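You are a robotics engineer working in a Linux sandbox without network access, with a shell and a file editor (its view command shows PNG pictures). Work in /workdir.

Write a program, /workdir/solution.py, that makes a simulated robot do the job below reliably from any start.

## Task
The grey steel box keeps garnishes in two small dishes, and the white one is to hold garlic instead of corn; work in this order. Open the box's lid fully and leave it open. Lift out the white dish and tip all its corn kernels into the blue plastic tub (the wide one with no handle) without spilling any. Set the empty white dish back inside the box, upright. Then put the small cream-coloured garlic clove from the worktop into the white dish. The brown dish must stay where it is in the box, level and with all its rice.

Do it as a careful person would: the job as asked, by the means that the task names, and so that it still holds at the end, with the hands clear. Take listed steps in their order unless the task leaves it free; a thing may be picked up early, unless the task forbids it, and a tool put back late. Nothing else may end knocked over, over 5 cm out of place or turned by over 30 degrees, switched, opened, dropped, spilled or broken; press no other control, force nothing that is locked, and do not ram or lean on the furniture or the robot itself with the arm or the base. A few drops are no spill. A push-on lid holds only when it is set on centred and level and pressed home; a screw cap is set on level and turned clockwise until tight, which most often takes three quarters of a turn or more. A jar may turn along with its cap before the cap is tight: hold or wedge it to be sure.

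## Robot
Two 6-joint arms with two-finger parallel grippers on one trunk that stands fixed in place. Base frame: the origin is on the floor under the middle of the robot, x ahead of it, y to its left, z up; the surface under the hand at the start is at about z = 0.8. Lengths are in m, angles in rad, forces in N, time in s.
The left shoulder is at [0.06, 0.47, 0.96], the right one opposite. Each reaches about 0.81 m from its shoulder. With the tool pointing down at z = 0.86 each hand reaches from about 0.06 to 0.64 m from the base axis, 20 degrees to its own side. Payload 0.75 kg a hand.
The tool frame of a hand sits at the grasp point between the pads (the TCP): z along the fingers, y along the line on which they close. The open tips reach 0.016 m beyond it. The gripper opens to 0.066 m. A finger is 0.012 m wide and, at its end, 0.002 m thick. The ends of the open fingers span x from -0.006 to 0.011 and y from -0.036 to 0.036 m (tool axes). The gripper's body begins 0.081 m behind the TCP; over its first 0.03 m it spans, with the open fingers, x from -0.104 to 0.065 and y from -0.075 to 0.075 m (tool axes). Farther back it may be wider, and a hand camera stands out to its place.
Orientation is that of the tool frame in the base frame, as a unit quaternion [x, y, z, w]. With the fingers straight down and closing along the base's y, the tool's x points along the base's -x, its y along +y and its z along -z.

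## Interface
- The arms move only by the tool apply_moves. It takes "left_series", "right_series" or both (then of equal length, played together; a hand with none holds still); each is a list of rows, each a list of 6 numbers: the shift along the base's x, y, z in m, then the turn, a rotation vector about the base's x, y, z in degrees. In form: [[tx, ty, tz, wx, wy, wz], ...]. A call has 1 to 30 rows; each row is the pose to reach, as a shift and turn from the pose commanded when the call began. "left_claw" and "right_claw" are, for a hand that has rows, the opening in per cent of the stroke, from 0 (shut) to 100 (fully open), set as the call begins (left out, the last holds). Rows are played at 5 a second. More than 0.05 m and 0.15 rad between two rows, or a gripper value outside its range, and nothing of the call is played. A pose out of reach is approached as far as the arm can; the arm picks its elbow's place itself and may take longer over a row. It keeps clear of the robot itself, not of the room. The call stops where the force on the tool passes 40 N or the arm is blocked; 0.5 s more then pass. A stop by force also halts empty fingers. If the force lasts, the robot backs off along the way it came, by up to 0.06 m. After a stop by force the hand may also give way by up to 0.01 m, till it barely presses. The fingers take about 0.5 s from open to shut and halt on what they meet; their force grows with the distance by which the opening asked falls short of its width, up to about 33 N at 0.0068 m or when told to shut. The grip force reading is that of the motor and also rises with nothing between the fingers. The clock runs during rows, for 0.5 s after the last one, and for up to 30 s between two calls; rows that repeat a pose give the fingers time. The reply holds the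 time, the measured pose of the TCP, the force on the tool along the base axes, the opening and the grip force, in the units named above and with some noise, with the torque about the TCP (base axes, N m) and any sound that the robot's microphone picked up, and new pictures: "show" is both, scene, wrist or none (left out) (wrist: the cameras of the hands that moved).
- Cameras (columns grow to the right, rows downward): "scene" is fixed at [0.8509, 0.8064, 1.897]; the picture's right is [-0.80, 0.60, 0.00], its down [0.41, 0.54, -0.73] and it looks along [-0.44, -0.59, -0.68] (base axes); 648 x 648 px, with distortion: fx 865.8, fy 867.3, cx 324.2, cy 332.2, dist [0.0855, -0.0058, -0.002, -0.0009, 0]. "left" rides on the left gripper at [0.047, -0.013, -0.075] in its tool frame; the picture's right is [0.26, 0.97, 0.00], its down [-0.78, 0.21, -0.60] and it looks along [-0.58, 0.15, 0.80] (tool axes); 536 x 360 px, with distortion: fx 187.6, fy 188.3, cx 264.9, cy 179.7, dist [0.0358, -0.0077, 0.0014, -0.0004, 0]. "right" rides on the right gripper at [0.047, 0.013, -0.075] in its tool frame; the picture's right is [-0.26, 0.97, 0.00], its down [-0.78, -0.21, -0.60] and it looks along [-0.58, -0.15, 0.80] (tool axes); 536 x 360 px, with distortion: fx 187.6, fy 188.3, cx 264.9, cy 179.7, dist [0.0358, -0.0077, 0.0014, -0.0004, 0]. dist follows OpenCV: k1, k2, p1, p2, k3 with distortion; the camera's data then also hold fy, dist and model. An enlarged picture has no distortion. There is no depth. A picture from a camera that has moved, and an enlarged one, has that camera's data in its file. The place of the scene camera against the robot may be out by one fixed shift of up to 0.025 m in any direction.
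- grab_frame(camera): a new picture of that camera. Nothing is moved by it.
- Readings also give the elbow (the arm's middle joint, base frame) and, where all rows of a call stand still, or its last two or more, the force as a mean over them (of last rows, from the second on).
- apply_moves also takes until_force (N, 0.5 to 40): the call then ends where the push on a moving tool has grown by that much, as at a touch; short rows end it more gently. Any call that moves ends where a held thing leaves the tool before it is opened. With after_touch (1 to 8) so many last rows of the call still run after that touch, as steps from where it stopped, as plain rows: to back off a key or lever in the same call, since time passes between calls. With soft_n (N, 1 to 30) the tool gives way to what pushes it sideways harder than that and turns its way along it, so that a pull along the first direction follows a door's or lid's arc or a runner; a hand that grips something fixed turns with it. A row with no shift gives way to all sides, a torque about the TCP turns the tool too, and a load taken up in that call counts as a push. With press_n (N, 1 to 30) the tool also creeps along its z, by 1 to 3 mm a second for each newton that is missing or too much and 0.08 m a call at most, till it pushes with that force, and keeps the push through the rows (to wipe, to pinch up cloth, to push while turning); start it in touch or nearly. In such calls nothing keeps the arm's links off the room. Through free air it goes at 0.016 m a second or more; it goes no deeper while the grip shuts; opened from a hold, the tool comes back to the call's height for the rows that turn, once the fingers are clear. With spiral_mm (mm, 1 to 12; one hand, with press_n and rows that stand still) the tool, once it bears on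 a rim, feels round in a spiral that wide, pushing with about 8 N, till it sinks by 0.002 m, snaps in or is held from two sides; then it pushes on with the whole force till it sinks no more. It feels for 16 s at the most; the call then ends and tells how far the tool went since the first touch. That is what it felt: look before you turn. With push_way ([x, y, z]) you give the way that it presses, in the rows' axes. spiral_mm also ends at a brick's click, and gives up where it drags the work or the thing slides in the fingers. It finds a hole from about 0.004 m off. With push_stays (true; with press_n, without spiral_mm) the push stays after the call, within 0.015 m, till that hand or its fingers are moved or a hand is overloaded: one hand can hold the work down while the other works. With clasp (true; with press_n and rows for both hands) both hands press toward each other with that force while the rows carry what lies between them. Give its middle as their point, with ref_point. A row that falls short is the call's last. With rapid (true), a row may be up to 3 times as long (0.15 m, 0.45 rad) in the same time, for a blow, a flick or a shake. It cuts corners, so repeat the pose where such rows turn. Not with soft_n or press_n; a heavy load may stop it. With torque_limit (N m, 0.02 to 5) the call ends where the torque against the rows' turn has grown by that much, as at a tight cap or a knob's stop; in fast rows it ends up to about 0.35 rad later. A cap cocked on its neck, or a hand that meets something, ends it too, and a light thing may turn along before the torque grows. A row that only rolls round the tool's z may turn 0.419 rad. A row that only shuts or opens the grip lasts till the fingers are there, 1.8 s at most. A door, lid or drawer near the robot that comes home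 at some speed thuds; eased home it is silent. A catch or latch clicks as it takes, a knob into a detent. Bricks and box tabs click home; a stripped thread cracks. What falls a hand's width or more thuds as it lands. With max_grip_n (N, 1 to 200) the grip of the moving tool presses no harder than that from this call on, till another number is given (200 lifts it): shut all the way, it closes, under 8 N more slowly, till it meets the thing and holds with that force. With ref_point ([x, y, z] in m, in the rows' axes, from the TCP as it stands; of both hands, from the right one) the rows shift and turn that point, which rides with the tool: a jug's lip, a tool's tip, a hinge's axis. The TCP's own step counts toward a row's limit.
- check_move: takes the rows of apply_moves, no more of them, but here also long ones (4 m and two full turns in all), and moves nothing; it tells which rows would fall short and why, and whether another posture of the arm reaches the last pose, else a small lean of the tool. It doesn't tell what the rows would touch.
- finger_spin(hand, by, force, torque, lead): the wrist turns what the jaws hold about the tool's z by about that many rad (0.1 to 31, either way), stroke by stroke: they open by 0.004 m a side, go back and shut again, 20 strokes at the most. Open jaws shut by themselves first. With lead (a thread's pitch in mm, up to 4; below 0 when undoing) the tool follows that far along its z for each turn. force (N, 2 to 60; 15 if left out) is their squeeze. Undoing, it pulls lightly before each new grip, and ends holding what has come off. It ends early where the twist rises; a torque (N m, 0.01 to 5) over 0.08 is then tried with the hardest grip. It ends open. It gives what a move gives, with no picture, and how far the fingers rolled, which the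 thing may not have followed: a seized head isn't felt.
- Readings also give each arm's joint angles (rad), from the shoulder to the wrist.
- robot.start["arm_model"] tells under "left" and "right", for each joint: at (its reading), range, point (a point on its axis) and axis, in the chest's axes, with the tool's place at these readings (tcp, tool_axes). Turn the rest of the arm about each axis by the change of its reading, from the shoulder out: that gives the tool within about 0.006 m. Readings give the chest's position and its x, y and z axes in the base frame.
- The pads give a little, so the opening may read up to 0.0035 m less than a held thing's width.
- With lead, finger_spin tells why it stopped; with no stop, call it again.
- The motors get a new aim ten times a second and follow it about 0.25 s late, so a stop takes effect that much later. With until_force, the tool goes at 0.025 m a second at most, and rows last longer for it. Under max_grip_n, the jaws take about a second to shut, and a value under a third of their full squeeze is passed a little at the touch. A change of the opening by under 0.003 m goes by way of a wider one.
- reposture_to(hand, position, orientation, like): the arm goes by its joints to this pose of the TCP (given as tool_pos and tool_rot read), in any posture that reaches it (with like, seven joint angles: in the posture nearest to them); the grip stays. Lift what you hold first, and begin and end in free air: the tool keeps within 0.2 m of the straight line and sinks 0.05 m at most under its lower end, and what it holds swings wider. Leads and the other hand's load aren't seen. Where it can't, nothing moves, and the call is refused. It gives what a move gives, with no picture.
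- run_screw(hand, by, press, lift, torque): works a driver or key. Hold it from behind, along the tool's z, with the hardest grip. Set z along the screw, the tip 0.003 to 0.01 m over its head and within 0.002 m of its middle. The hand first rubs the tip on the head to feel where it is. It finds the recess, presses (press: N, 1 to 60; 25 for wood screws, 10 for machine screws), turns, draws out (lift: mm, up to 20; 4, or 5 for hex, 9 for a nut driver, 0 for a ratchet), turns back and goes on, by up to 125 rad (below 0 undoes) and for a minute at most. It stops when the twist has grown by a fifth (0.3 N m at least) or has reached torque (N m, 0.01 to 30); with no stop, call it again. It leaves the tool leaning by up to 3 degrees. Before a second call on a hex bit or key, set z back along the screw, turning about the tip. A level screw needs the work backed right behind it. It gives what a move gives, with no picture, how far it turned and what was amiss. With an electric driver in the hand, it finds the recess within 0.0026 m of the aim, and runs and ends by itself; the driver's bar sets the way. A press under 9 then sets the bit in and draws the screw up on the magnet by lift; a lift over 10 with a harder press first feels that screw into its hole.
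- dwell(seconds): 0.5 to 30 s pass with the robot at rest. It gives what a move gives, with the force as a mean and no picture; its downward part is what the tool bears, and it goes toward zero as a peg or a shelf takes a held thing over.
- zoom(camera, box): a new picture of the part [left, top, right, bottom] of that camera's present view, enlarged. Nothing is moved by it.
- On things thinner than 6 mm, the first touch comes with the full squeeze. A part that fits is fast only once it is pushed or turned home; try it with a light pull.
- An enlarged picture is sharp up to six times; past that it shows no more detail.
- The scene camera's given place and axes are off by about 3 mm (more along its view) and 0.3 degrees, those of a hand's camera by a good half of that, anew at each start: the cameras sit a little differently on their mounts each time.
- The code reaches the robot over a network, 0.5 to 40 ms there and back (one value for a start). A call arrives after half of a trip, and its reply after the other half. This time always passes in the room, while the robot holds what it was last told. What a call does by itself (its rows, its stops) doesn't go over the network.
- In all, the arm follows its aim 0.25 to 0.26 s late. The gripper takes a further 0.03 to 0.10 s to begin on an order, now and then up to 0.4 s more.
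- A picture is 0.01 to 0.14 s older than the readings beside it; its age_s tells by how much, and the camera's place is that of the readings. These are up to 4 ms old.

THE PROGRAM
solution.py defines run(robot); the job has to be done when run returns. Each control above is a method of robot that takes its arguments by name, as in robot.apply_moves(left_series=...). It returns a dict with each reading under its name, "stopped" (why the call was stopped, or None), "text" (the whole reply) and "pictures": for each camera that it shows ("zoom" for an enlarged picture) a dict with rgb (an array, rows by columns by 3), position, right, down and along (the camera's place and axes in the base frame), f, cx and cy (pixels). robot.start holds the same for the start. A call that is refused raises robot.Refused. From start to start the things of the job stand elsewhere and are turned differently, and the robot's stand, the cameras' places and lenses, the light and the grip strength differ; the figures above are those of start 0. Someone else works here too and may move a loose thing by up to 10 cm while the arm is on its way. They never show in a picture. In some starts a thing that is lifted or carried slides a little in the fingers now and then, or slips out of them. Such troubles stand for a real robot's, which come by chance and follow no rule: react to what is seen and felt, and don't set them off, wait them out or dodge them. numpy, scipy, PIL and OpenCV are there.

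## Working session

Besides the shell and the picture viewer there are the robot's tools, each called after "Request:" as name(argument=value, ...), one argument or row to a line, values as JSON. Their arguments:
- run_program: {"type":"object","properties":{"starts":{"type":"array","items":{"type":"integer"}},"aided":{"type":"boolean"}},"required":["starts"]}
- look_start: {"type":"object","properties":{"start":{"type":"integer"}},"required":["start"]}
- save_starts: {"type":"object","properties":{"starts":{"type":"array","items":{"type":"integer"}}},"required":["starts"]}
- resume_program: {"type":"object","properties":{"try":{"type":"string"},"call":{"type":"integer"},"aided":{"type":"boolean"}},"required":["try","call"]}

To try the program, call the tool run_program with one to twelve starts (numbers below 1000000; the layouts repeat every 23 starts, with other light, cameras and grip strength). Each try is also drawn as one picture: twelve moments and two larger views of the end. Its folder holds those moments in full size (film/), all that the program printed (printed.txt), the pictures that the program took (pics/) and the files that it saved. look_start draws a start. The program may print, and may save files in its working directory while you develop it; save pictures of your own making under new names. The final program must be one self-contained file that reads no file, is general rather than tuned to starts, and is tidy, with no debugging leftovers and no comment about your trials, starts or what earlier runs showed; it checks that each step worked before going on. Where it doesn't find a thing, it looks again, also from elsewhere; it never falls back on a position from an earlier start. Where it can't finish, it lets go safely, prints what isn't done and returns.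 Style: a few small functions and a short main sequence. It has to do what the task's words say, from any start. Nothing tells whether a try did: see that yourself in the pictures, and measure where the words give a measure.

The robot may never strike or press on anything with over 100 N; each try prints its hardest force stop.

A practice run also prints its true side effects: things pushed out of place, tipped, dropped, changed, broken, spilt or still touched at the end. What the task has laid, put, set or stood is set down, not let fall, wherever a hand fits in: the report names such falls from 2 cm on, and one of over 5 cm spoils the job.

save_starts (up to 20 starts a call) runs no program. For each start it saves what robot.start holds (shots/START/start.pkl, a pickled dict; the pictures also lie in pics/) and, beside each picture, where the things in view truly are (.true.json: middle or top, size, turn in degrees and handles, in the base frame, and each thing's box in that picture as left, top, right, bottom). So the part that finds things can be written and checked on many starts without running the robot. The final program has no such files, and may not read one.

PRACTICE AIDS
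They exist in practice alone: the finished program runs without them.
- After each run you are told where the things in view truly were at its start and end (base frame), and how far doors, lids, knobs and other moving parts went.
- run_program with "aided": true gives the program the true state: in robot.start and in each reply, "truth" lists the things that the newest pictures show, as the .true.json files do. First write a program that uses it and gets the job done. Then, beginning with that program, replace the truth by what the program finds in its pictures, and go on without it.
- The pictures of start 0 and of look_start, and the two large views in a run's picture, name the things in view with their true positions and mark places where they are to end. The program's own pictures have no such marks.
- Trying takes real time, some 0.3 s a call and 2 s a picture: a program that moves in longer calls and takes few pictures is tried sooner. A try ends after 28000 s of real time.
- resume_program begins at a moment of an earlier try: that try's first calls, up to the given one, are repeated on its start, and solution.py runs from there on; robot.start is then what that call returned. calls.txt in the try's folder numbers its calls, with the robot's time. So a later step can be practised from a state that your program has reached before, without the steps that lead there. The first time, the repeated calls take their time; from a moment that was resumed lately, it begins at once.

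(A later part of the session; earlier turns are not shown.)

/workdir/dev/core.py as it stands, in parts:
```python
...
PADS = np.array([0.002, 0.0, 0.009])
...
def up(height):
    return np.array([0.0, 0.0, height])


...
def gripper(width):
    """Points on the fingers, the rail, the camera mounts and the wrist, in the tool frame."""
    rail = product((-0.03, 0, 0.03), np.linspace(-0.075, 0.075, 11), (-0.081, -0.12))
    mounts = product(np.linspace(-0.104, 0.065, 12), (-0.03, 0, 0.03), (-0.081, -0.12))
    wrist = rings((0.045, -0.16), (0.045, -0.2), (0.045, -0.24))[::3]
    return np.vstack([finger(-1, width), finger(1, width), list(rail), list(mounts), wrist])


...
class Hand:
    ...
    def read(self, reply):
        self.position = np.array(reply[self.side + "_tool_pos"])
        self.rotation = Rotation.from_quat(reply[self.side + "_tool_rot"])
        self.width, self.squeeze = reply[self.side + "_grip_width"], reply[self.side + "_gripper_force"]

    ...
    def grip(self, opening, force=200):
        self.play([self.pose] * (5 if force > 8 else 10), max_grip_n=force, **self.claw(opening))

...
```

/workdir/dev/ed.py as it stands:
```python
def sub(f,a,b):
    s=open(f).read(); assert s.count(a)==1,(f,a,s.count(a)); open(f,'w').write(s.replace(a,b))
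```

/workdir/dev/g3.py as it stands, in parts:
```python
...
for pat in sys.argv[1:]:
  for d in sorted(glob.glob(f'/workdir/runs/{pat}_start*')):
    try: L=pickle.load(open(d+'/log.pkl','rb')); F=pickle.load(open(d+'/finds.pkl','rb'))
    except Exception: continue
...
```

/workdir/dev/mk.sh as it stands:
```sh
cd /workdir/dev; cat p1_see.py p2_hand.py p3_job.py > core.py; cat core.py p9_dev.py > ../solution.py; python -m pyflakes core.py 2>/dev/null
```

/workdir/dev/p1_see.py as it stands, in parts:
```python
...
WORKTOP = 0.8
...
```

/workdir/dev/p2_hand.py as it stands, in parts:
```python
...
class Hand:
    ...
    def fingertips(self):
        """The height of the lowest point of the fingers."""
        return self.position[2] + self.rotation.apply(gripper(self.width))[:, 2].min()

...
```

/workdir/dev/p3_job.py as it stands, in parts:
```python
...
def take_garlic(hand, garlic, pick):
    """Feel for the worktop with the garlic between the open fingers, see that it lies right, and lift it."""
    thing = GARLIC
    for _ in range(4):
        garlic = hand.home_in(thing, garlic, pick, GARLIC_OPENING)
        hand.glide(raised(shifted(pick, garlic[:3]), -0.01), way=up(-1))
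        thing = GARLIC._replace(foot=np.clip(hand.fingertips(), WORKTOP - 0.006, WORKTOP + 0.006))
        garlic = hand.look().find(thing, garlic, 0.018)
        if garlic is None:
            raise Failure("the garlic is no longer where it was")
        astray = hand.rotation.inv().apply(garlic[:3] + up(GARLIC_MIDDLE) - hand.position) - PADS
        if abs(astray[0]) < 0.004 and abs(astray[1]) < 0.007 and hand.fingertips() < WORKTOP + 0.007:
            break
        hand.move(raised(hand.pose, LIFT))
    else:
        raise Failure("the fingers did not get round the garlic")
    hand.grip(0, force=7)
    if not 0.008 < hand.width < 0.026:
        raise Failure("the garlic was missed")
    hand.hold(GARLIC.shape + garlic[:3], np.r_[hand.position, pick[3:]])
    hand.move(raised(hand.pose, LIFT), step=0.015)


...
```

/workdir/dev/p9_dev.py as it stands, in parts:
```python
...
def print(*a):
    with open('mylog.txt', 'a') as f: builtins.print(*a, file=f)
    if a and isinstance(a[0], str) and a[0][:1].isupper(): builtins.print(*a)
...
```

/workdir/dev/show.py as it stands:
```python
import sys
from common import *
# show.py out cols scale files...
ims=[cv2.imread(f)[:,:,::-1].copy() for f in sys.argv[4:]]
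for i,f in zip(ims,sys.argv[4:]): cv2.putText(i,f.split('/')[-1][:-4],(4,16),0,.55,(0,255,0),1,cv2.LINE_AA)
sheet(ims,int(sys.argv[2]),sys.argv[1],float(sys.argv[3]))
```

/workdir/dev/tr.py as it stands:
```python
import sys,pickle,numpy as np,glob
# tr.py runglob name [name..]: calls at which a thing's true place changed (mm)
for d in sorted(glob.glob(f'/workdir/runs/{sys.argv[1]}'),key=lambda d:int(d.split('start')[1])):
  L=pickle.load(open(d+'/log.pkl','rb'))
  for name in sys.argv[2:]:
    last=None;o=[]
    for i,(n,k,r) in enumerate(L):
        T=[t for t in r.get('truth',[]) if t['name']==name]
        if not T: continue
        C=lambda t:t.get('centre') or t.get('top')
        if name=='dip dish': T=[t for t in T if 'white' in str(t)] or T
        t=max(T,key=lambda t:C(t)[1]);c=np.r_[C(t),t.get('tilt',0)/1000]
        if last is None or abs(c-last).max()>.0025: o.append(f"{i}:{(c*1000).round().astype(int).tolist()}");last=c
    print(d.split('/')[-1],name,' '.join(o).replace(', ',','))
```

Request:
run_program(
  starts=[134,143,144,146,147,148,149,150,151,152,153,154],
  aided=true,
)

```text
start 134: the program ran to its end; ended at 254 s after 174 calls; force stops 0; side effects: none; picture: runs/037_start134/film.png
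truly, at the start (base frame, m): cash box lid middle [0.429, -0.07, 0.873], turned to -0.0 degrees (shut 0.0, open 100.0); plastic tub middle [0.321, 0.278, 0.845], turned 100.0 degrees; garlic clove middle [0.267, 0.057, 0.807], turned -158.0 degrees; cash box hook middle [0.331, -0.081, 0.834], turned to 80.0 degrees (shut 0.0, open 80.0); cash box middle [0.43, -0.07, 0.832], turned -90.0 degrees; press lever middle [0.65, -0.05, 0.997], turned to 115.0 degrees (shut -14.0, open 115.0)
truly, at the end (base frame, m): cash box lid middle [0.544, -0.066, 0.953], turned to 100.0 degrees (shut 0.0, open 100.0); dip dish middle [0.43, -0.012, 0.819], turned -88.0 degrees; plastic tub middle [0.321, 0.278, 0.845], turned 100.0 degrees; cash box top [0.431, -0.066, 0.804], turned -90.0 degrees; garlic clove middle [0.43, -0.011, 0.818], turned -139.0 degrees; dip dish middle [0.431, -0.127, 0.819], turned -89.0 degrees; kitchen scale tare button middle [0.544, 0.415, 0.819], slid to -0.0 (shut 0.0, open 0.002); plastic cup middle [0.57, -0.4, 0.854], turned -90.0 degrees; press plate middle [0.647, 0.265, 0.933], turned to 105.0 degrees (shut 0.0, open 105.0); cash box hook middle [0.332, -0.078, 0.834], turned to 80.0 degrees (shut 0.0, open 80.0); enamel mug middle [0.57, -0.54, 0.84], turned -70.0 degrees; cash box middle [0.431, -0.066, 0.832], turned -90.0 degrees; kitchen scale middle [0.63, 0.47, 0.809], turned -90.0 degrees
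truly, parts that move: cash box lid turns from 0 (shut) to 100 (open) degrees: -0 at the start, -0 to 100 on the way, 100 at the end; cash box hook turns from 0 (shut) to 80 (open) degrees: 80 at the start, 80 to 80 on the way, 80 at the end; press lever turns from -14 (shut) to 115 (open) degrees: 115 at the start, 115 to 115 on the way, 115 at the end; kitchen scale tare button slides from 0 (shut) to 2 (open) mm: -0 at the start, -0 to -0 on the way, -0 at the end; press plate turns from 0 (shut) to 105 (open) degrees: 105 at the start, 105 to 105 on the way, 105 at the end
Trouble: what the right hand held slipped out

start 143: the program ran to its end; ended at 278 s after 203 calls; force stops 0; side effects: none; picture: runs/037_start143/film.png
truly, at the start (base frame, m): cash box lid middle [0.429, -0.12, 0.873], turned to -0.0 degrees (shut 0.0, open 100.0); plastic tub middle [0.36, 0.222, 0.845], turned -63.0 degrees; garlic clove middle [0.371, 0.034, 0.807], turned 38.0 degrees; cash box hook middle [0.331, -0.131, 0.834], turned to 80.0 degrees (shut 0.0, open 80.0); cash box middle [0.43, -0.12, 0.832], turned -90.0 degrees; press lever middle [0.65, -0.1, 0.997], turned to 115.0 degrees (shut -14.0, open 115.0); press plate middle [0.647, 0.215, 0.933], turned to 105.0 degrees (shut 0.0, open 105.0)
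truly, at the end (base frame, m): cash box lid middle [0.549, -0.118, 0.953], turned to 100.0 degrees (shut 0.0, open 100.0); dip dish middle [0.437, -0.057, 0.819], turned -84.0 degrees; plastic tub middle [0.36, 0.222, 0.845], turned -63.0 degrees; cash box top [0.436, -0.117, 0.804], turned -91.0 degrees; garlic clove middle [0.442, -0.068, 0.818], turned 26.0 degrees; dip dish middle [0.435, -0.177, 0.819], turned -91.0 degrees; kitchen scale tare button middle [0.544, 0.365, 0.819], slid to -0.0 (shut 0.0, open 0.002); plastic cup middle [0.57, -0.45, 0.854], turned -90.0 degrees; cash box hook middle [0.337, -0.126, 0.834], turned to 80.0 degrees (shut 0.0, open 80.0); press plate middle [0.647, 0.215, 0.933], turned to 105.0 degrees (shut 0.0, open 105.0); cash box middle [0.436, -0.117, 0.832], turned -91.0 degrees; enamel mug middle [0.57, -0.59, 0.84], turned -70.0 degrees; kitchen scale middle [0.63, 0.42, 0.809], turned -90.0 degrees
truly, parts that move: cash box lid turns from 0 (shut) to 100 (open) degrees: -0 at the start, -0 to 100 on the way, 100 at the end; cash box hook turns from 0 (shut) to 80 (open) degrees: 80 at the start, 80 to 80 on the way, 80 at the end; press lever turns from -14 (shut) to 115 (open) degrees: 115 at the start, 115 to 115 on the way, 115 at the end; press plate turns from 0 (shut) to 105 (open) degrees: 105 at the start, 105 to 105 on the way, 105 at the end; kitchen scale tare button slides from 0 (shut) to 2 (open) mm: -0 at the start, -0 to -0 on the way, -0 at the end
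Trouble: the garlic is no longer where it was
Trouble: what the left hand held slipped out

start 144: the program ran to its end; ended at 260 s after 191 calls; force stops 0; side effects: none; picture: runs/037_start144/film.png
truly, at the start (base frame, m): cash box lid middle [0.429, -0.12, 0.873], turned to -0.0 degrees (shut 0.0, open 100.0); plastic tub middle [0.437, 0.136, 0.845], turned -13.0 degrees; garlic clove middle [0.297, 0.082, 0.807], turned -27.0 degrees; cash box hook middle [0.331, -0.131, 0.834], turned to 80.0 degrees (shut 0.0, open 80.0); cash box middle [0.43, -0.12, 0.832], turned -90.0 degrees; press lever middle [0.65, -0.1, 0.997], turned to 115.0 degrees (shut -14.0, open 115.0); press plate middle [0.647, 0.215, 0.933], turned to 105.0 degrees (shut 0.0, open 105.0)
truly, at the end (base frame, m): cash box lid middle [0.539, -0.118, 0.953], turned to 100.0 degrees (shut 0.0, open 100.0); plastic tub middle [0.437, 0.136, 0.845], turned -13.0 degrees; garlic clove middle [0.425, -0.064, 0.818], turned 25.0 degrees; dip dish middle [0.428, -0.179, 0.819], turned -89.0 degrees; cash box hook middle [0.327, -0.131, 0.834], turned to 80.0 degrees (shut 0.0, open 80.0); plastic cup middle [0.57, -0.45, 0.854], turned -90.0 degrees; kitchen scale tare button middle [0.544, 0.365, 0.819], slid to -0.0 (shut 0.0, open 0.002); cash box middle [0.426, -0.119, 0.832], turned -89.0 degrees; press plate middle [0.647, 0.215, 0.933], turned to 105.0 degrees (shut 0.0, open 105.0); enamel mug middle [0.57, -0.59, 0.84], turned -70.0 degrees; kitchen scale middle [0.63, 0.42, 0.809], turned -90.0 degrees
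truly, parts that move: cash box lid turns from 0 (shut) to 100 (open) degrees: -0 at the start, -0 to 100 on the way, 100 at the end; cash box hook turns from 0 (shut) to 80 (open) degrees: 80 at the start, 80 to 80 on the way, 80 at the end; press lever turns from -14 (shut) to 115 (open) degrees: 115 at the start, 115 to 115 on the way, 115 at the end; press plate turns from 0 (shut) to 105 (open) degrees: 105 at the start, 105 to 105 on the way, 105 at the end; kitchen scale tare button slides from 0 (shut) to 2 (open) mm: -0 at the start, -0 to -0 on the way, -0 at the end
Trouble: what the right hand held slipped out

start 146: the program ran to its end; ended at 289 s after 232 calls; force stops 0; side effects: none; picture: runs/037_start146/film.png
truly, at the start (base frame, m): cash box lid middle [0.429, -0.12, 0.873], turned to -0.0 degrees (shut 0.0, open 100.0); plastic tub middle [0.358, 0.152, 0.845], turned -93.0 degrees; garlic clove middle [0.252, 0.089, 0.807], turned 47.0 degrees; cash box hook middle [0.331, -0.131, 0.834], turned to 80.0 degrees (shut 0.0, open 80.0); cash box middle [0.43, -0.12, 0.832], turned -90.0 degrees; press lever middle [0.65, -0.1, 0.997], turned to 115.0 degrees (shut -14.0, open 115.0); press plate middle [0.647, 0.215, 0.933], turned to 105.0 degrees (shut 0.0, open 105.0)
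truly, at the end (base frame, m): cash box lid middle [0.544, -0.121, 0.953], turned to 100.0 degrees (shut 0.0, open 100.0); dip dish middle [0.433, -0.065, 0.819], turned -79.0 degrees; plastic tub middle [0.358, 0.152, 0.845], turned -93.0 degrees; cash box top [0.431, -0.122, 0.804], turned -90.0 degrees; garlic clove middle [0.433, -0.068, 0.818], turned 23.0 degrees; dip dish middle [0.432, -0.182, 0.819], turned -90.0 degrees; cash box hook middle [0.332, -0.133, 0.834], turned to 80.0 degrees (shut 0.0, open 80.0); plastic cup middle [0.57, -0.45, 0.854], turned -90.0 degrees; kitchen scale tare button middle [0.544, 0.365, 0.819], slid to -0.0 (shut 0.0, open 0.002); cash box middle [0.431, -0.122, 0.832], turned -90.0 degrees; press plate middle [0.647, 0.215, 0.933], turned to 105.0 degrees (shut 0.0, open 105.0); enamel mug middle [0.57, -0.59, 0.84], turned -70.0 degrees; kitchen scale middle [0.63, 0.42, 0.809], turned -90.0 degrees
truly, parts that move: cash box lid turns from 0 (shut) to 100 (open) degrees: -0 at the start, -0 to 100 on the way, 100 at the end; cash box hook turns from 0 (shut) to 80 (open) degrees: 80 at the start, 80 to 80 on the way, 80 at the end; press lever turns from -14 (shut) to 115 (open) degrees: 115 at the start, 115 to 115 on the way, 115 at the end; press plate turns from 0 (shut) to 105 (open) degrees: 105 at the start, 105 to 105 on the way, 105 at the end; kitchen scale tare button slides from 0 (shut) to 2 (open) mm: -0 at the start, -0 to -0 on the way, -0 at the end
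Trouble: what the left hand held slipped out

start 147: the program ran to its end; ended at 252 s after 183 calls; force stops 0; side effects: none; picture: runs/037_start147/film.png
truly, at the start (base frame, m): cash box lid middle [0.429, -0.07, 0.873], turned to -0.0 degrees (shut 0.0, open 100.0); plastic tub middle [0.367, 0.228, 0.845], turned 58.0 degrees; garlic clove middle [0.283, 0.078, 0.807], turned 143.0 degrees; cash box hook middle [0.331, -0.081, 0.834], turned to 80.0 degrees (shut 0.0, open 80.0); cash box middle [0.43, -0.07, 0.832], turned -90.0 degrees; press lever middle [0.65, -0.05, 0.997], turned to 115.0 degrees (shut -14.0, open 115.0); press plate middle [0.647, 0.265, 0.933], turned to 105.0 degrees (shut 0.0, open 105.0)
truly, at the end (base frame, m): cash box lid middle [0.542, -0.076, 0.953], turned to 100.0 degrees (shut 0.0, open 100.0); dip dish middle [0.418, -0.014, 0.819], turned -81.0 degrees; plastic tub middle [0.367, 0.228, 0.845], turned 58.0 degrees; cash box top [0.429, -0.077, 0.804], turned -90.0 degrees; garlic clove middle [0.418, -0.011, 0.818], turned 46.0 degrees; dip dish middle [0.429, -0.137, 0.819], turned -90.0 degrees; plastic cup middle [0.57, -0.4, 0.854], turned -90.0 degrees; press plate middle [0.647, 0.265, 0.933], turned to 105.0 degrees (shut 0.0, open 105.0); cash box hook middle [0.329, -0.088, 0.834], turned to 80.0 degrees (shut 0.0, open 80.0); enamel mug middle [0.57, -0.54, 0.84], turned -70.0 degrees; cash box middle [0.429, -0.077, 0.832], turned -90.0 degrees; kitchen scale middle [0.63, 0.47, 0.809], turned -90.0 degrees
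truly, parts that move: cash box lid turns from 0 (shut) to 100 (open) degrees: -0 at the start, -0 to 100 on the way, 100 at the end; cash box hook turns from 0 (shut) to 80 (open) degrees: 80 at the start, 80 to 80 on the way, 80 at the end; press lever turns from -14 (shut) to 115 (open) degrees: 115 at the start, 115 to 115 on the way, 115 at the end; press plate turns from 0 (shut) to 105 (open) degrees: 105 at the start, 105 to 105 on the way, 105 at the end; kitchen scale tare button slides from 0 (shut) to 2 (open) mm: -0 at the start, -0 to -0 on the way, -0 at the end
Trouble: the garlic was missed

start 148: the program ran to its end; ended at 243 s after 175 calls; force stops 0; side effects: none; picture: runs/037_start148/film.png
truly, at the start (base frame, m): cash box lid middle [0.429, -0.17, 0.873], turned to -0.0 degrees (shut 0.0, open 100.0); plastic tub middle [0.451, 0.193, 0.845], turned -93.0 degrees; garlic clove middle [0.253, 0.08, 0.807], turned -1.0 degrees; cash box hook middle [0.331, -0.181, 0.834], turned to 80.0 degrees (shut 0.0, open 80.0); cash box middle [0.43, -0.17, 0.832], turned -90.0 degrees; press lever middle [0.65, -0.15, 0.997], turned to 115.0 degrees (shut -14.0, open 115.0); press plate middle [0.647, 0.165, 0.933], turned to 105.0 degrees (shut 0.0, open 105.0)
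truly, at the end (base frame, m): cash box lid middle [0.541, -0.172, 0.953], turned to 100.0 degrees (shut 0.0, open 100.0); dip dish middle [0.429, -0.124, 0.819], turned -99.0 degrees; plastic tub middle [0.451, 0.193, 0.845], turned -93.0 degrees; cash box top [0.428, -0.173, 0.804], turned -90.0 degrees; garlic clove middle [0.43, -0.127, 0.819], turned 8.0 degrees; dip dish middle [0.428, -0.233, 0.819], turned -90.0 degrees; cash box hook middle [0.329, -0.184, 0.834], turned to 80.0 degrees (shut 0.0, open 80.0); cash box middle [0.428, -0.173, 0.832], turned -90.0 degrees; plastic cup middle [0.57, -0.5, 0.854], turned -90.0 degrees; press lever middle [0.65, -0.15, 0.997], turned to 115.0 degrees (shut -14.0, open 115.0); kitchen scale middle [0.63, 0.37, 0.809], turned -90.0 degrees; press plate middle [0.647, 0.165, 0.933], turned to 105.0 degrees (shut 0.0, open 105.0); enamel mug middle [0.57, -0.64, 0.84], turned -70.0 degrees
truly, parts that move: cash box lid turns from 0 (shut) to 100 (open) degrees: -0 at the start, -0 to 100 on the way, 100 at the end; cash box hook turns from 0 (shut) to 80 (open) degrees: 80 at the start, 80 to 80 on the way, 80 at the end; press lever turns from -14 (shut) to 115 (open) degrees: 115 at the start, 115 to 115 on the way, 115 at the end; press plate turns from 0 (shut) to 105 (open) degrees: 105 at the start, 105 to 105 on the way, 105 at the end; kitchen scale tare button slides from 0 (shut) to 2 (open) mm: -0 at the start, -0 to -0 on the way, -0 at the end

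start 149: the program ran to its end; ended at 197 s after 147 calls; force stops 0; side effects: none; picture: runs/037_start149/film.png
truly, at the start (base frame, m): cash box lid middle [0.429, -0.07, 0.873], turned to -0.0 degrees (shut 0.0, open 100.0); plastic tub middle [0.398, 0.319, 0.845], turned 39.0 degrees; garlic clove middle [0.32, 0.084, 0.807], turned -147.0 degrees; cash box hook middle [0.331, -0.081, 0.834], turned to 80.0 degrees (shut 0.0, open 80.0); cash box middle [0.43, -0.07, 0.832], turned -90.0 degrees; press plate middle [0.647, 0.265, 0.933], turned to 105.0 degrees (shut 0.0, open 105.0); press lever middle [0.65, -0.05, 0.997], turned to 115.0 degrees (shut -14.0, open 115.0)
truly, at the end (base frame, m): cash box lid middle [0.542, -0.071, 0.953], turned to 100.0 degrees (shut 0.0, open 100.0); dip dish middle [0.427, -0.018, 0.819], turned -95.0 degrees; plastic tub middle [0.398, 0.319, 0.845], turned 39.0 degrees; cash box top [0.429, -0.072, 0.804], turned -90.0 degrees; garlic clove middle [0.425, -0.018, 0.818], turned -158.0 degrees; dip dish middle [0.429, -0.132, 0.819], turned -90.0 degrees; plastic cup middle [0.57, -0.4, 0.854], turned -90.0 degrees; kitchen scale tare button middle [0.544, 0.415, 0.819], slid to -0.0 (shut 0.0, open 0.002); press plate middle [0.647, 0.265, 0.933], turned to 105.0 degrees (shut 0.0, open 105.0); enamel mug middle [0.57, -0.54, 0.84], turned -70.0 degrees; cash box hook middle [0.33, -0.083, 0.834], turned to 80.0 degrees (shut 0.0, open 80.0); cash box middle [0.429, -0.072, 0.832], turned -90.0 degrees; kitchen scale middle [0.63, 0.47, 0.809], turned -90.0 degrees
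truly, parts that move: cash box lid turns from 0 (shut) to 100 (open) degrees: -0 at the start, -0 to 100 on the way, 100 at the end; cash box hook turns from 0 (shut) to 80 (open) degrees: 80 at the start, 80 to 80 on the way, 80 at the end; press plate turns from 0 (shut) to 105 (open) degrees: 105 at the start, 105 to 105 on the way, 105 at the end; press lever turns from -14 (shut) to 115 (open) degrees: 115 at the start, 115 to 115 on the way, 115 at the end; kitchen scale tare button slides from 0 (shut) to 2 (open) mm: -0 at the start, -0 to -0 on the way, -0 at the end

start 150: the program ran to its end; ended at 210 s after 152 calls; force stops 0; side effects: none; picture: runs/037_start150/film.png
truly, at the start (base frame, m): cash box lid middle [0.429, -0.17, 0.873], turned to -0.0 degrees (shut 0.0, open 100.0); plastic tub middle [0.374, 0.176, 0.845], turned -26.0 degrees; garlic clove middle [0.32, 0.0, 0.807], turned 30.0 degrees; cash box hook middle [0.331, -0.181, 0.834], turned to 80.0 degrees (shut 0.0, open 80.0); cash box middle [0.43, -0.17, 0.832], turned -90.0 degrees; press lever middle [0.65, -0.15, 0.997], turned to 115.0 degrees (shut -14.0, open 115.0)
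truly, at the end (base frame, m): cash box lid middle [0.554, -0.164, 0.953], turned to 100.0 degrees (shut 0.0, open 100.0); dip dish middle [0.437, -0.116, 0.819], turned -95.0 degrees; plastic tub middle [0.374, 0.176, 0.845], turned -26.0 degrees; cash box top [0.44, -0.164, 0.804], turned -90.0 degrees; garlic clove middle [0.436, -0.115, 0.819], turned 57.0 degrees; dip dish middle [0.44, -0.225, 0.819], turned -90.0 degrees; cash box hook middle [0.341, -0.175, 0.834], turned to 80.0 degrees (shut 0.0, open 80.0); kitchen scale tare button middle [0.544, 0.315, 0.819], slid to -0.0 (shut 0.0, open 0.002); plastic cup middle [0.57, -0.5, 0.854], turned -90.0 degrees; cash box middle [0.44, -0.164, 0.832], turned -90.0 degrees; press lever middle [0.65, -0.15, 0.997], turned to 115.0 degrees (shut -14.0, open 115.0); kitchen scale middle [0.63, 0.37, 0.809], turned -90.0 degrees; press plate middle [0.647, 0.165, 0.933], turned to 105.0 degrees (shut 0.0, open 105.0); enamel mug middle [0.57, -0.64, 0.84], turned -70.0 degrees
truly, parts that move: cash box lid turns from 0 (shut) to 100 (open) degrees: -0 at the start, -0 to 100 on the way, 100 at the end; cash box hook turns from 0 (shut) to 80 (open) degrees: 80 at the start, 80 to 80 on the way, 80 at the end; press lever turns from -14 (shut) to 115 (open) degrees: 115 at the start, 115 to 115 on the way, 115 at the end; press plate turns from 0 (shut) to 105 (open) degrees: 105 at the start, 105 to 105 on the way, 105 at the end; kitchen scale tare button slides from 0 (shut) to 2 (open) mm: -0 at the start, -0 to -0 on the way, -0 at the end

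start 151: the program ran to its end; ended at 207 s after 150 calls; force stops 0; side effects: none; picture: runs/037_start151/film.png
truly, at the start (base frame, m): cash box lid middle [0.429, -0.07, 0.873], turned to -0.0 degrees (shut 0.0, open 100.0); plastic tub middle [0.437, 0.161, 0.845], turned 32.0 degrees; garlic clove middle [0.262, 0.003, 0.807], turned 32.0 degrees; cash box hook middle [0.331, -0.081, 0.834], turned to 80.0 degrees (shut 0.0, open 80.0); cash box middle [0.43, -0.07, 0.832], turned -90.0 degrees; press lever middle [0.65, -0.05, 0.997], turned to 115.0 degrees (shut -14.0, open 115.0)
truly, at the end (base frame, m): cash box lid middle [0.544, -0.067, 0.953], turned to 100.0 degrees (shut 0.0, open 100.0); dip dish middle [0.431, -0.012, 0.819], turned -95.0 degrees; plastic tub middle [0.437, 0.161, 0.845], turned 32.0 degrees; cash box top [0.431, -0.068, 0.804], turned -90.0 degrees; garlic clove middle [0.433, -0.01, 0.819], turned 3.0 degrees; dip dish middle [0.432, -0.128, 0.819], turned -90.0 degrees; plastic cup middle [0.57, -0.4, 0.854], turned -90.0 degrees; kitchen scale tare button middle [0.544, 0.415, 0.819], slid to -0.0 (shut 0.0, open 0.002); enamel mug middle [0.57, -0.54, 0.84], turned -70.0 degrees; press plate middle [0.647, 0.265, 0.933], turned to 105.0 degrees (shut 0.0, open 105.0); cash box hook middle [0.332, -0.078, 0.834], turned to 80.0 degrees (shut 0.0, open 80.0); cash box middle [0.431, -0.068, 0.832], turned -90.0 degrees
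truly, parts that move: cash box lid turns from 0 (shut) to 100 (open) degrees: -0 at the start, -0 to 100 on the way, 100 at the end; cash box hook turns from 0 (shut) to 80 (open) degrees: 80 at the start, 80 to 80 on the way, 80 at the end; press lever turns from -14 (shut) to 115 (open) degrees: 115 at the start, 115 to 115 on the way, 115 at the end; press plate turns from 0 (shut) to 105 (open) degrees: 105 at the start, 105 to 105 on the way, 105 at the end; kitchen scale tare button slides from 0 (shut) to 2 (open) mm: -0 at the start, -0 to -0 on the way, -0 at the end

start 152: the program ran to its end; ended at 210 s after 151 calls; force stops 0; side effects: none; picture: runs/037_start152/film.png
truly, at the start (base frame, m): cash box lid middle [0.479, -0.12, 0.873], turned to -0.0 degrees (shut 0.0, open 100.0); plastic tub middle [0.414, 0.251, 0.845], turned 60.0 degrees; garlic clove middle [0.34, 0.011, 0.807], turned 62.0 degrees; cash box hook middle [0.381, -0.131, 0.834], turned to 80.0 degrees (shut 0.0, open 80.0); cash box middle [0.48, -0.12, 0.832], turned -90.0 degrees; press lever middle [0.7, -0.1, 0.997], turned to 115.0 degrees (shut -14.0, open 115.0)
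truly, at the end (base frame, m): cash box lid middle [0.596, -0.121, 0.953], turned to 100.0 degrees (shut 0.0, open 100.0); dip dish middle [0.485, -0.065, 0.819], turned -86.0 degrees; plastic tub middle [0.414, 0.251, 0.845], turned 60.0 degrees; garlic clove middle [0.485, -0.066, 0.818], turned 100.0 degrees; dip dish middle [0.483, -0.181, 0.819], turned -90.0 degrees; cash box hook middle [0.384, -0.131, 0.834], turned to 80.0 degrees (shut 0.0, open 80.0); plastic cup middle [0.62, -0.45, 0.854], turned -90.0 degrees; kitchen scale tare button middle [0.594, 0.365, 0.819], slid to -0.0 (shut 0.0, open 0.002); cash box middle [0.483, -0.121, 0.832], turned -90.0 degrees
truly, parts that move: cash box lid turns from 0 (shut) to 100 (open) degrees: -0 at the start, -0 to 100 on the way, 100 at the end; cash box hook turns from 0 (shut) to 80 (open) degrees: 80 at the start, 80 to 80 on the way, 80 at the end; press lever turns from -14 (shut) to 115 (open) degrees: 115 at the start, 115 to 115 on the way, 115 at the end; press plate turns from 0 (shut) to 105 (open) degrees: 105 at the start, 105 to 105 on the way, 105 at the end; kitchen scale tare button slides from 0 (shut) to 2 (open) mm: -0 at the start, -0 to -0 on the way, -0 at the end

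start 153: the program ran to its end; ended at 217 s after 154 calls; force stops 0; side effects: none; picture: runs/037_start153/film.png
truly, at the start (base frame, m): cash box lid middle [0.429, -0.17, 0.873], turned to -0.0 degrees (shut 0.0, open 100.0); plastic tub middle [0.32, 0.188, 0.845], turned -143.0 degrees; garlic clove middle [0.325, -0.006, 0.807], turned 134.0 degrees; cash box hook middle [0.331, -0.181, 0.834], turned to 80.0 degrees (shut 0.0, open 80.0); cash box middle [0.43, -0.17, 0.832], turned -90.0 degrees; press lever middle [0.65, -0.15, 0.997], turned to 115.0 degrees (shut -14.0, open 115.0); kitchen scale tare button middle [0.544, 0.315, 0.819], slid to -0.0 (shut 0.0, open 0.002)
truly, at the end (base frame, m): cash box lid middle [0.543, -0.172, 0.953], turned to 100.0 degrees (shut 0.0, open 100.0); dip dish middle [0.432, -0.12, 0.819], turned -98.0 degrees; plastic tub middle [0.32, 0.188, 0.845], turned -143.0 degrees; cash box top [0.43, -0.173, 0.804], turned -90.0 degrees; garlic clove middle [0.424, -0.124, 0.818], turned -30.0 degrees; dip dish middle [0.43, -0.233, 0.819], turned -90.0 degrees; cash box hook middle [0.331, -0.184, 0.834], turned to 80.0 degrees (shut 0.0, open 80.0); cash box middle [0.43, -0.173, 0.832], turned -90.0 degrees; kitchen scale tare button middle [0.544, 0.315, 0.819], slid to -0.0 (shut 0.0, open 0.002); plastic cup middle [0.57, -0.5, 0.854], turned -90.0 degrees; press lever middle [0.65, -0.15, 0.997], turned to 115.0 degrees (shut -14.0, open 115.0); kitchen scale middle [0.63, 0.37, 0.809], turned -90.0 degrees; press plate middle [0.647, 0.165, 0.933], turned to 105.0 degrees (shut 0.0, open 105.0); enamel mug middle [0.57, -0.64, 0.84], turned -70.0 degrees
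truly, parts that move: cash box lid turns from 0 (shut) to 100 (open) degrees: -0 at the start, -0 to 100 on the way, 100 at the end; cash box hook turns from 0 (shut) to 80 (open) degrees: 80 at the start, 80 to 80 on the way, 80 at the end; press lever turns from -14 (shut) to 115 (open) degrees: 115 at the start, 115 to 115 on the way, 115 at the end; kitchen scale tare button slides from 0 (shut) to 2 (open) mm: -0 at the start, -0 to -0 on the way, -0 at the end; press plate turns from 0 (shut) to 105 (open) degrees: 105 at the start, 105 to 105 on the way, 105 at the end

start 154: the program ran to its end; ended at 256 s after 173 calls; force stops 0; side effects: none; picture: runs/037_start154/film.png
truly, at the start (base frame, m): cash box lid middle [0.429, -0.12, 0.873], turned to -0.0 degrees (shut 0.0, open 100.0); plastic tub middle [0.434, 0.171, 0.845], turned -60.0 degrees; garlic clove middle [0.303, -0.099, 0.807], turned -74.0 degrees; cash box hook middle [0.331, -0.131, 0.834], turned to 80.0 degrees (shut 0.0, open 80.0); cash box middle [0.43, -0.12, 0.832], turned -90.0 degrees; press lever middle [0.65, -0.1, 0.997], turned to 115.0 degrees (shut -14.0, open 115.0); kitchen scale tare button middle [0.544, 0.365, 0.819], slid to -0.0 (shut 0.0, open 0.002)
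truly, at the end (base frame, m): cash box lid middle [0.541, -0.12, 0.953], turned to 100.0 degrees (shut 0.0, open 100.0); dip dish middle [0.42, -0.064, 0.819], turned -97.0 degrees; plastic tub middle [0.434, 0.171, 0.845], turned -60.0 degrees; cash box top [0.427, -0.12, 0.804], turned -90.0 degrees; garlic clove middle [0.419, -0.06, 0.819], turned 22.0 degrees; dip dish middle [0.427, -0.18, 0.819], turned -90.0 degrees; cash box hook middle [0.328, -0.13, 0.834], turned to 80.0 degrees (shut 0.0, open 80.0); plastic cup middle [0.57, -0.45, 0.854], turned -90.0 degrees; cash box middle [0.427, -0.12, 0.832], turned -90.0 degrees; press plate middle [0.647, 0.215, 0.933], turned to 105.0 degrees (shut 0.0, open 105.0); enamel mug middle [0.57, -0.59, 0.84], turned -70.0 degrees; kitchen scale middle [0.63, 0.42, 0.809], turned -90.0 degrees
truly, parts that move: cash box lid turns from 0 (shut) to 100 (open) degrees: -0 at the start, -0 to 100 on the way, 100 at the end; cash box hook turns from 0 (shut) to 80 (open) degrees: 80 at the start, 80 to 80 on the way, 80 at the end; press lever turns from -14 (shut) to 115 (open) degrees: 115 at the start, 115 to 115 on the way, 115 at the end; kitchen scale tare button slides from 0 (shut) to 2 (open) mm: -0 at the start, -0 to -0 on the way, -0 at the end; press plate turns from 0 (shut) to 105 (open) degrees: 105 at the start, 105 to 105 on the way, 105 at the end
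Trouble: the garlic is no longer where it was
```

```bash
cd /workdir/dev; cp core.py core_037.py; python g3.py 037; for s in 134 143 144 146; do echo == $s; grep -B2 "slipped out" ../runs/037_start$s/mylog.txt | cut -c1-170; done; python tr.py '037_start14[347]' 'garlic clove' | cut -c1-420;  python tr.py '037_start134' 'garlic clove' | cut -c1-420; cut -c1-190 ../runs/037_start147/mylog.txt | grep -B8 "was missed"
```

```text
037_134  r rel  122 lean  21 up  0.0-> 0.0 g   2   6  12 w 15.6->15.6 d   1  -6  0 t 0->19 
037_143  l rel    2 lean  10 up  2.6-> 2.9 g   6  -2  11 w 18.0->12.3 d  -2   1  1 t 23->24 
037_143  l rel    6 lean  10 up  0.0->-0.4 g  -1  -2  10 w 16.6->16.5 d  -0   3  0 t 20->23 
037_144  r rel  170 lean  20 up  0.0->-0.4 g  -1   2  13 w 17.3-> 2.1 d   0   0  0 t 0->0 LOST
037_144  r rel  133 lean  20 up  0.0->-0.3 g   3   2  11 w 15.6->15.6 d   0   0  0 t 20->20 
037_146  r rel  130 lean  20 up  0.2->-0.4 g   3   1  11 w 15.2->15.7 d  -0  -2  0 t 0->4 
037_147  r rel  166 lean  20 up  0.0->-0.8 g  -3  -2  13 w  0.0-> 0.0 d -10   1 -1 t 0->23 MISS
037_147  l rel  133 lean   1 up  0.1->-0.2 g   3   3   9 w 16.0->16.0 d   1  -4  1 t 23->18 
037_148  r rel   43 lean  30 up  0.6-> 0.2 g   5   3  10 w 16.0->15.5 d  -0  -1  0 t 0->12 
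037_149  l rel    1 lean   1 up  0.1-> 0.1 g   3   4   9 w 18.6->18.5 d   0  -2  0 t 0->9 
037_150  r rel    0 lean   2 up  0.0->-0.6 g   4  -6   9 w 18.4->18.4 d  -0   4  0 t 0->17 
037_151  r rel  154 lean   1 up  0.1-> 0.0 g   3  -1  10 w 17.1->17.1 d  -0   1  0 t 0->9 
037_152  r rel   42 lean  20 up  0.1-> 0.0 g   3  -1  11 w 15.3->15.3 d   0   0  0 t 0->2 
037_153  r rel   76 lean   1 up  0.1-> 0.0 g   0   1   9 w 14.5->14.5 d  -1  -2 -1 t 0->23 
037_154  r rel  147 lean  20 up  1.0-> 1.0 g   4  -1  11 w 16.3->16.3 d  -1  -0  1 t 23->23 
== 134
19 r grip 0 w 0.0078 moved [-2.5  2.2  0.3]
20 r t38 to [ 0.4674 -0.0618  1.0041] [93. 25.  0.] err [-34.9  -5.9 -31.3] F [20. 16.  3.] w 0.0 stopped in row 10 (right hand): the held thing left the tool; the comman
Trouble: what the right hand held slipped out
== 143
139 l grip 0 w 0.018 moved [ 0.6 -0.9  0.3]
140 l t202 to [0.4272 0.0478 0.9027] [-63.  10.   0.] err [ -5.5   6.7 -75.4] F [ 6. -8.  5.] w 0.0123 stopped in row 4 (left hand): the held thing left the tool; the com
Trouble: what the left hand held slipped out
== 144
124 r grip 0 w 0.0173 moved [ 1.4 -1.4 -0.4]
125 r t175 to [0.2995 0.072  0.8995] [53. 20.  0.] err [ -2.6  -8.  -71.1] F [ 0. -1.  5.] w 0.0021 stopped in row 4 (right hand): the held thing left the tool; the comma
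Trouble: what the right hand held slipped out
== 146
61 l grip 0 w 0.0038 moved [-0.2 -0.6  0.6]
62 l t92 to [ 0.391  -0.0639  0.9832] [-71.  18.  35.] err [ -1.8   4.2 -46.9] F [  9. -12.   7.] w 0.0002 stopped in row 10 (left hand): the held thing left the tool; th
Trouble: what the left hand held slipped out
037_start143 garlic clove 0:[371,34,807,0] 101:[375,36,807,20] 102:[421,51,806,23] 140:[421,52,807,20] 175:[423,53,807,23] 176:[417,55,868,24] 177:[418,-29,898,35] 179:[414,-35,885,35] 180:[415,-37,871,34] 181:[421,-46,869,34] 182:[421,-45,863,34] 184:[423,-48,857,34] 185:[425,-51,855,34] 187:[429,-55,845,34] 188:[433,-60,838,34] 189:[434,-61,835,34] 190:[436,-64,834,35] 192:[439,-67,835,34] 193:[439,-67,832,35] 196:
037_start144 garlic clove 0:[297,82,807,0] 125:[301,81,807,20] 163:[301,78,866,18] 164:[409,-76,903,14] 166:[409,-88,885,14] 167:[410,-87,874,14] 168:[415,-83,868,14] 169:[413,-79,865,14] 170:[414,-78,862,14] 171:[415,-78,858,14] 173:[416,-76,854,14] 175:[416,-74,841,15] 176:[419,-70,834,15] 177:[421,-68,829,14] 178:[422,-66,824,15] 179:[422,-66,821,15] 181:[423,-62,819,15] 184:[425,-64,818,23]
037_start147 garlic clove 0:[283,78,807,0] 122:[291,86,806,23] 155:[287,85,807,18] 156:[287,90,874,20] 157:[416,13,902,12] 159:[421,13,884,13] 160:[426,8,878,13] 161:[425,5,873,13] 162:[425,3,869,13] 163:[425,1,865,13] 165:[427,-1,862,13] 169:[428,-4,857,12] 170:[426,-5,844,12] 171:[425,-7,835,12] 172:[422,-9,827,13] 173:[426,-15,825,13] 175:[427,-15,820,13] 176:[423,-14,819,16] 177:[418,-11,818,23]
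037_start134 garlic clove 0:[267,57,807,0] 145:[271,53,807,19] 146:[267,47,865,17] 147:[409,-39,919,20] 149:[413,-43,904,20] 150:[415,-41,893,19] 151:[414,-38,879,19] 152:[414,-35,869,19] 153:[418,-30,864,19] 155:[418,-27,857,19] 156:[419,-26,854,19] 159:[423,-22,842,19] 160:[425,-19,833,19] 161:[425,-16,828,19] 162:[426,-15,823,19] 163:[427,-14,820,19] 165:[429,-11,819,19] 167:[430,-11,818,23]
  see 99 r the garlic [0.2834 0.056  0.7998 1.4345] vs truth [  0.4 -22.   -0.2] [0.0, 0.34, 0.03]
106 r glide [0.2692 0.0445 0.8629] err [0.  1.5 1.1] w 0.0361 [[-1,1,0 0,-2,-2 -2,-3,-4 1,1,1 0,0,1 0,1,1 0,2,1]]
  see 107 r the garlic [0.2853 0.0576 0.7997 3.2129] vs truth [  2.3 -20.4  -0.3] [0.0, 0.35, 0.03]
112 r glide [0.277  0.0508 0.8422] err [ 0.1  0.2 -0.3] w 0.0361 [[0,-3,-4 0,0,-1 -1,0,0 0,-1,-1 0,0,0]]
  see 113 r the garlic [0.2859 0.0573 0.7996 2.1935] vs truth [  2.9 -20.7  -0.4] [0.0, 0.35, 0.04]
120 r glide [0.2849 0.0565 0.8058] err [-0.5 -0.2 10.5] w 0.0354 [[0,-1,1 1,2,4 1,2,1 0,-1,0 0,0,3 -1,0,3 1,0,-8]]
  see 121 r the garlic [0.2904 0.0589 0.7976 1.7543] vs truth [  7.4 -19.1  -2.4] [0.0, 0.34, 0.05]
122 r grip 0 w 0.0 moved [-1.  -0.6 -0.8]
Trouble: the garlic was missed
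```

View /workdir/runs/037_start146/film.png

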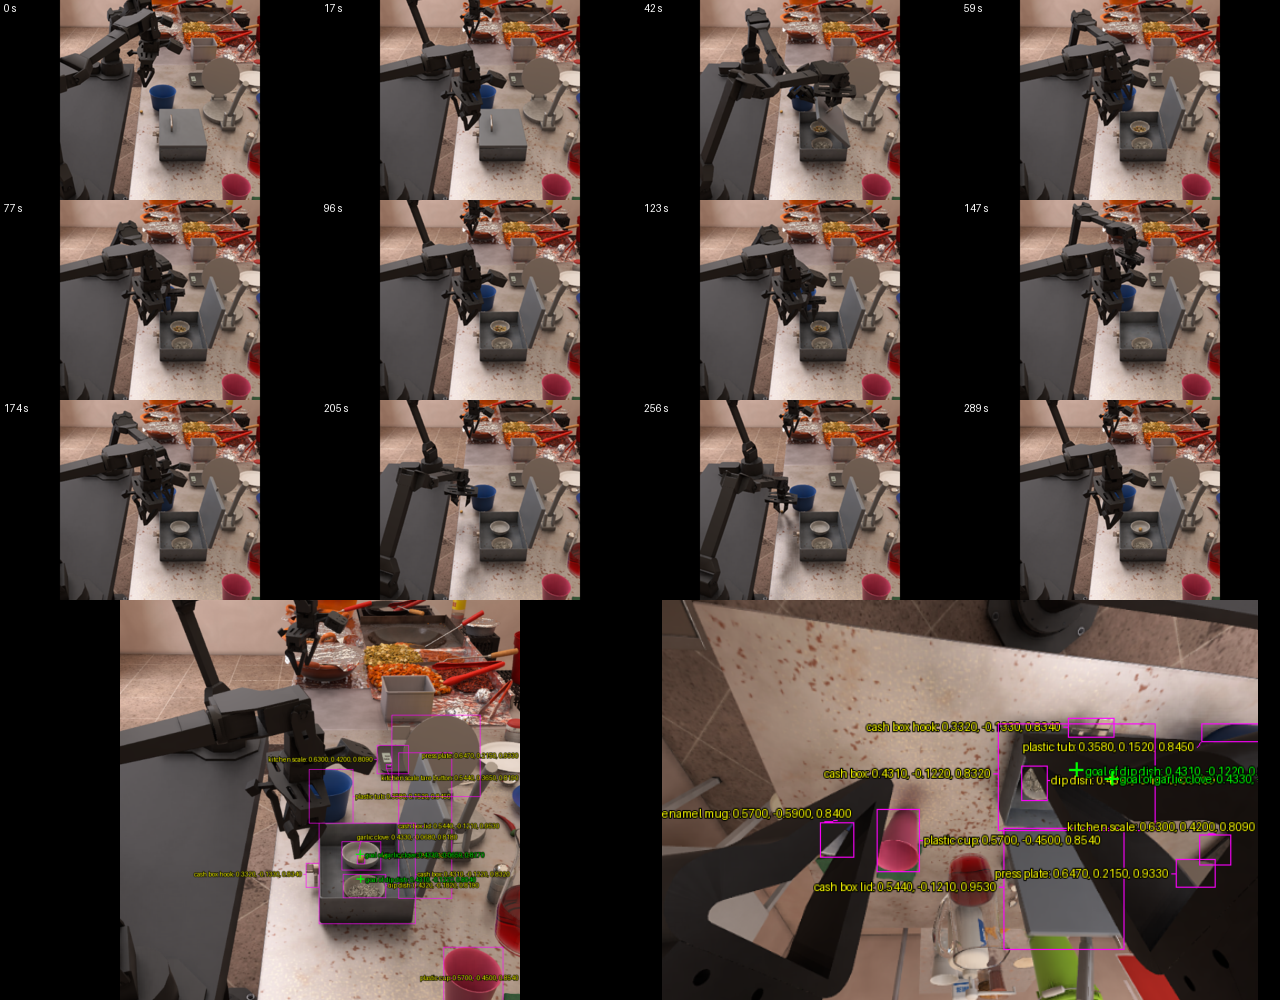

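```bash
cd /workdir/dev; cat > g4.py <<'E'
import pickle,glob,numpy as np,sys,re
from core import *
for pat in sys.argv[1:]:
  for d in sorted(glob.glob(f'/workdir/runs/{pat}_start*')):
    L=pickle.load(open(d+'/log.pkl','rb')); F=pickle.load(open(d+'/finds.pkl','rb'));o=[]
    for j,f in enumerate(F):
        if f['thing']=='the garlic' and f['r'] is not None and np.isscalar(f['within']) and f['within']==.018 and F[j-1]['n']<f['n']-1 and F[j-1]['thing']=='the garlic' and f['tcp'][2]<.835:
            r=L[f['n']-1][2];s=f['side'];rot=Rotation.from_quat(r[s+'_tool_rot']);pos=np.array(r[s+'_tool_pos'])
            a=(rot.inv().apply(f['r'][:3]+up(.007)-pos)-PADS)*1e3
            tip=(pos[2]+rot.apply(gripper(.036))[:,2].min()-.8)*1e3
            if tip>12: continue
            nx=L[f['n']+1][1]
            if 'max_grip_n' not in nx and len(nx.get(s+'_series',[]))==1: continue
            o.append('%s L%.0f [%.0f %.0f %.1f] tip%.0f%s'%(s[0],np.degrees(np.arccos(-rot.apply([0,0,1])[2])),*a,tip,' G' if 'max_grip_n' in nx else ''))
    print(d[14:].replace('start',''),' | '.join(o))
E
python g4.py 036 037
```

```text
036_124 r L20 [3 0 2.6] tip0 G
036_125 r L30 [8 4 -1.0] tip4 | r L30 [3 4 1.5] tip4 G
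036_127 r L1 [1 -4 1.0] tip0 G
036_133 r L10 [0 -0 1.8] tip-1 G
036_134 r L2 [-2 -0 0.9] tip-2 G
036_135 l L1 [1 -0 0.7] tip-1 G
036_138 r L1 [1 -0 0.4] tip0 G
036_139 r L1 [0 -1 0.4] tip-1 G
036_140 r L30 [3 0 2.1] tip-2 G
036_141 r L1 [0 1 0.6] tip2 G
036_142 r L29 [3 -1 1.7] tip0 G
036_145 r L30 [13 2 -2.2] tip8 | r L30 [6 2 -0.1] tip6 | r L30 [2 1 1.7] tip5 G | l L2 [2 0 1.3] tip2 G
037_134 r L22 [1 1 2.7] tip-2 G
037_143 l L10 [2 -2 2.2] tip-0 G | l L10 [-1 -3 1.6] tip-3 G
037_144 r L20 [-3 0 4.0] tip-3 G | r L20 [1 1 2.5] tip-2 G
037_146 r L19 [8 2 0.4] tip3 | r L19 [5 2 1.2] tip2 | r L20 [2 1 2.2] tip1 G
037_147 r L20 [-4 -2 4.2] tip-2 G | l L1 [1 2 0.8] tip2 G
037_148 r L30 [5 1 0.2] tip3 | r L30 [3 3 1.5] tip3 G
037_149 l L1 [0 0 0.5] tip2 G
037_150 r L1 [2 -4 1.1] tip0 G
037_151 r L1 [1 -0 0.9] tip1 G
037_152 r L21 [3 -0 1.0] tip-1 G
037_153 r L1 [-2 1 0.4] tip0 G
037_154 r L20 [1 -1 2.1] tip2 G
```

```bash
cd /workdir/dev; python - <<'E'
from ed import sub
sub('p3_job.py','if abs(astray[0]) < 0.004 and abs(astray[1]) < 0.007 and hand.fingertips() < WORKTOP + 0.007:','if np.all(np.abs(astray) < (0.004, 0.007, 0.0033)):')
E
cat lib1.py; python show.py /tmp/a.png 2 1.4 ../runs/035_start127/v091.jpg ../runs/035_start127/v095.jpg ../runs/035_start127/v147.jpg ../runs/037_start146/v0$(grep -m1 "l the tub" ../runs/037_start146/mylog.txt | awk '{print $2}').jpg
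```

```text
from common import *
import os
exec(open('/workdir/dev/core.py').read())
np.set_printoptions(precision=3,suppress=True,linewidth=200)
class Run:
    """Rebuilds the views of a logged run."""
    def __init__(s,d):
        s.d=d if d[0]=='/' else '/workdir/runs/'+d
        s.L=pickle.load(open(s.d+'/log.pkl','rb'));s.F=pickle.load(open(s.d+'/finds.pkl','rb'))
        s.files={}
        for side in('left','right'):
            fs=sorted(glob.glob(f'{s.d}/pics/*_{side}.png'))
            ns=[i for i,(n,k,r) in enumerate(s.L) if side in r['pictures']]
            s.files.update({(n,side):f for n,f in zip(ns,fs)})
    def view(s,f,white=None):
        p=loadpic(s.files[f['n'],f['side']]);v=View(p,f['tcp'],[])
        v.free=np.unpackbits(f['free']).reshape(360,536)>0;v.rgb=p['rgb']
        if white is not None: v.tone-=white
        return v
    def white(s,side):
        return s.view([f for f in s.F if f['side']==side][0]).worktop_tone()
    def truth(s,n,name):
        return [t for t in s.L[n][2].get('truth',[]) if t['name']==name and 'centre' in t]
def runs(pat): return [Run(d) for d in sorted(glob.glob('/workdir/runs/'+pat),key=lambda d:int(d.split('start')[1]))]
```

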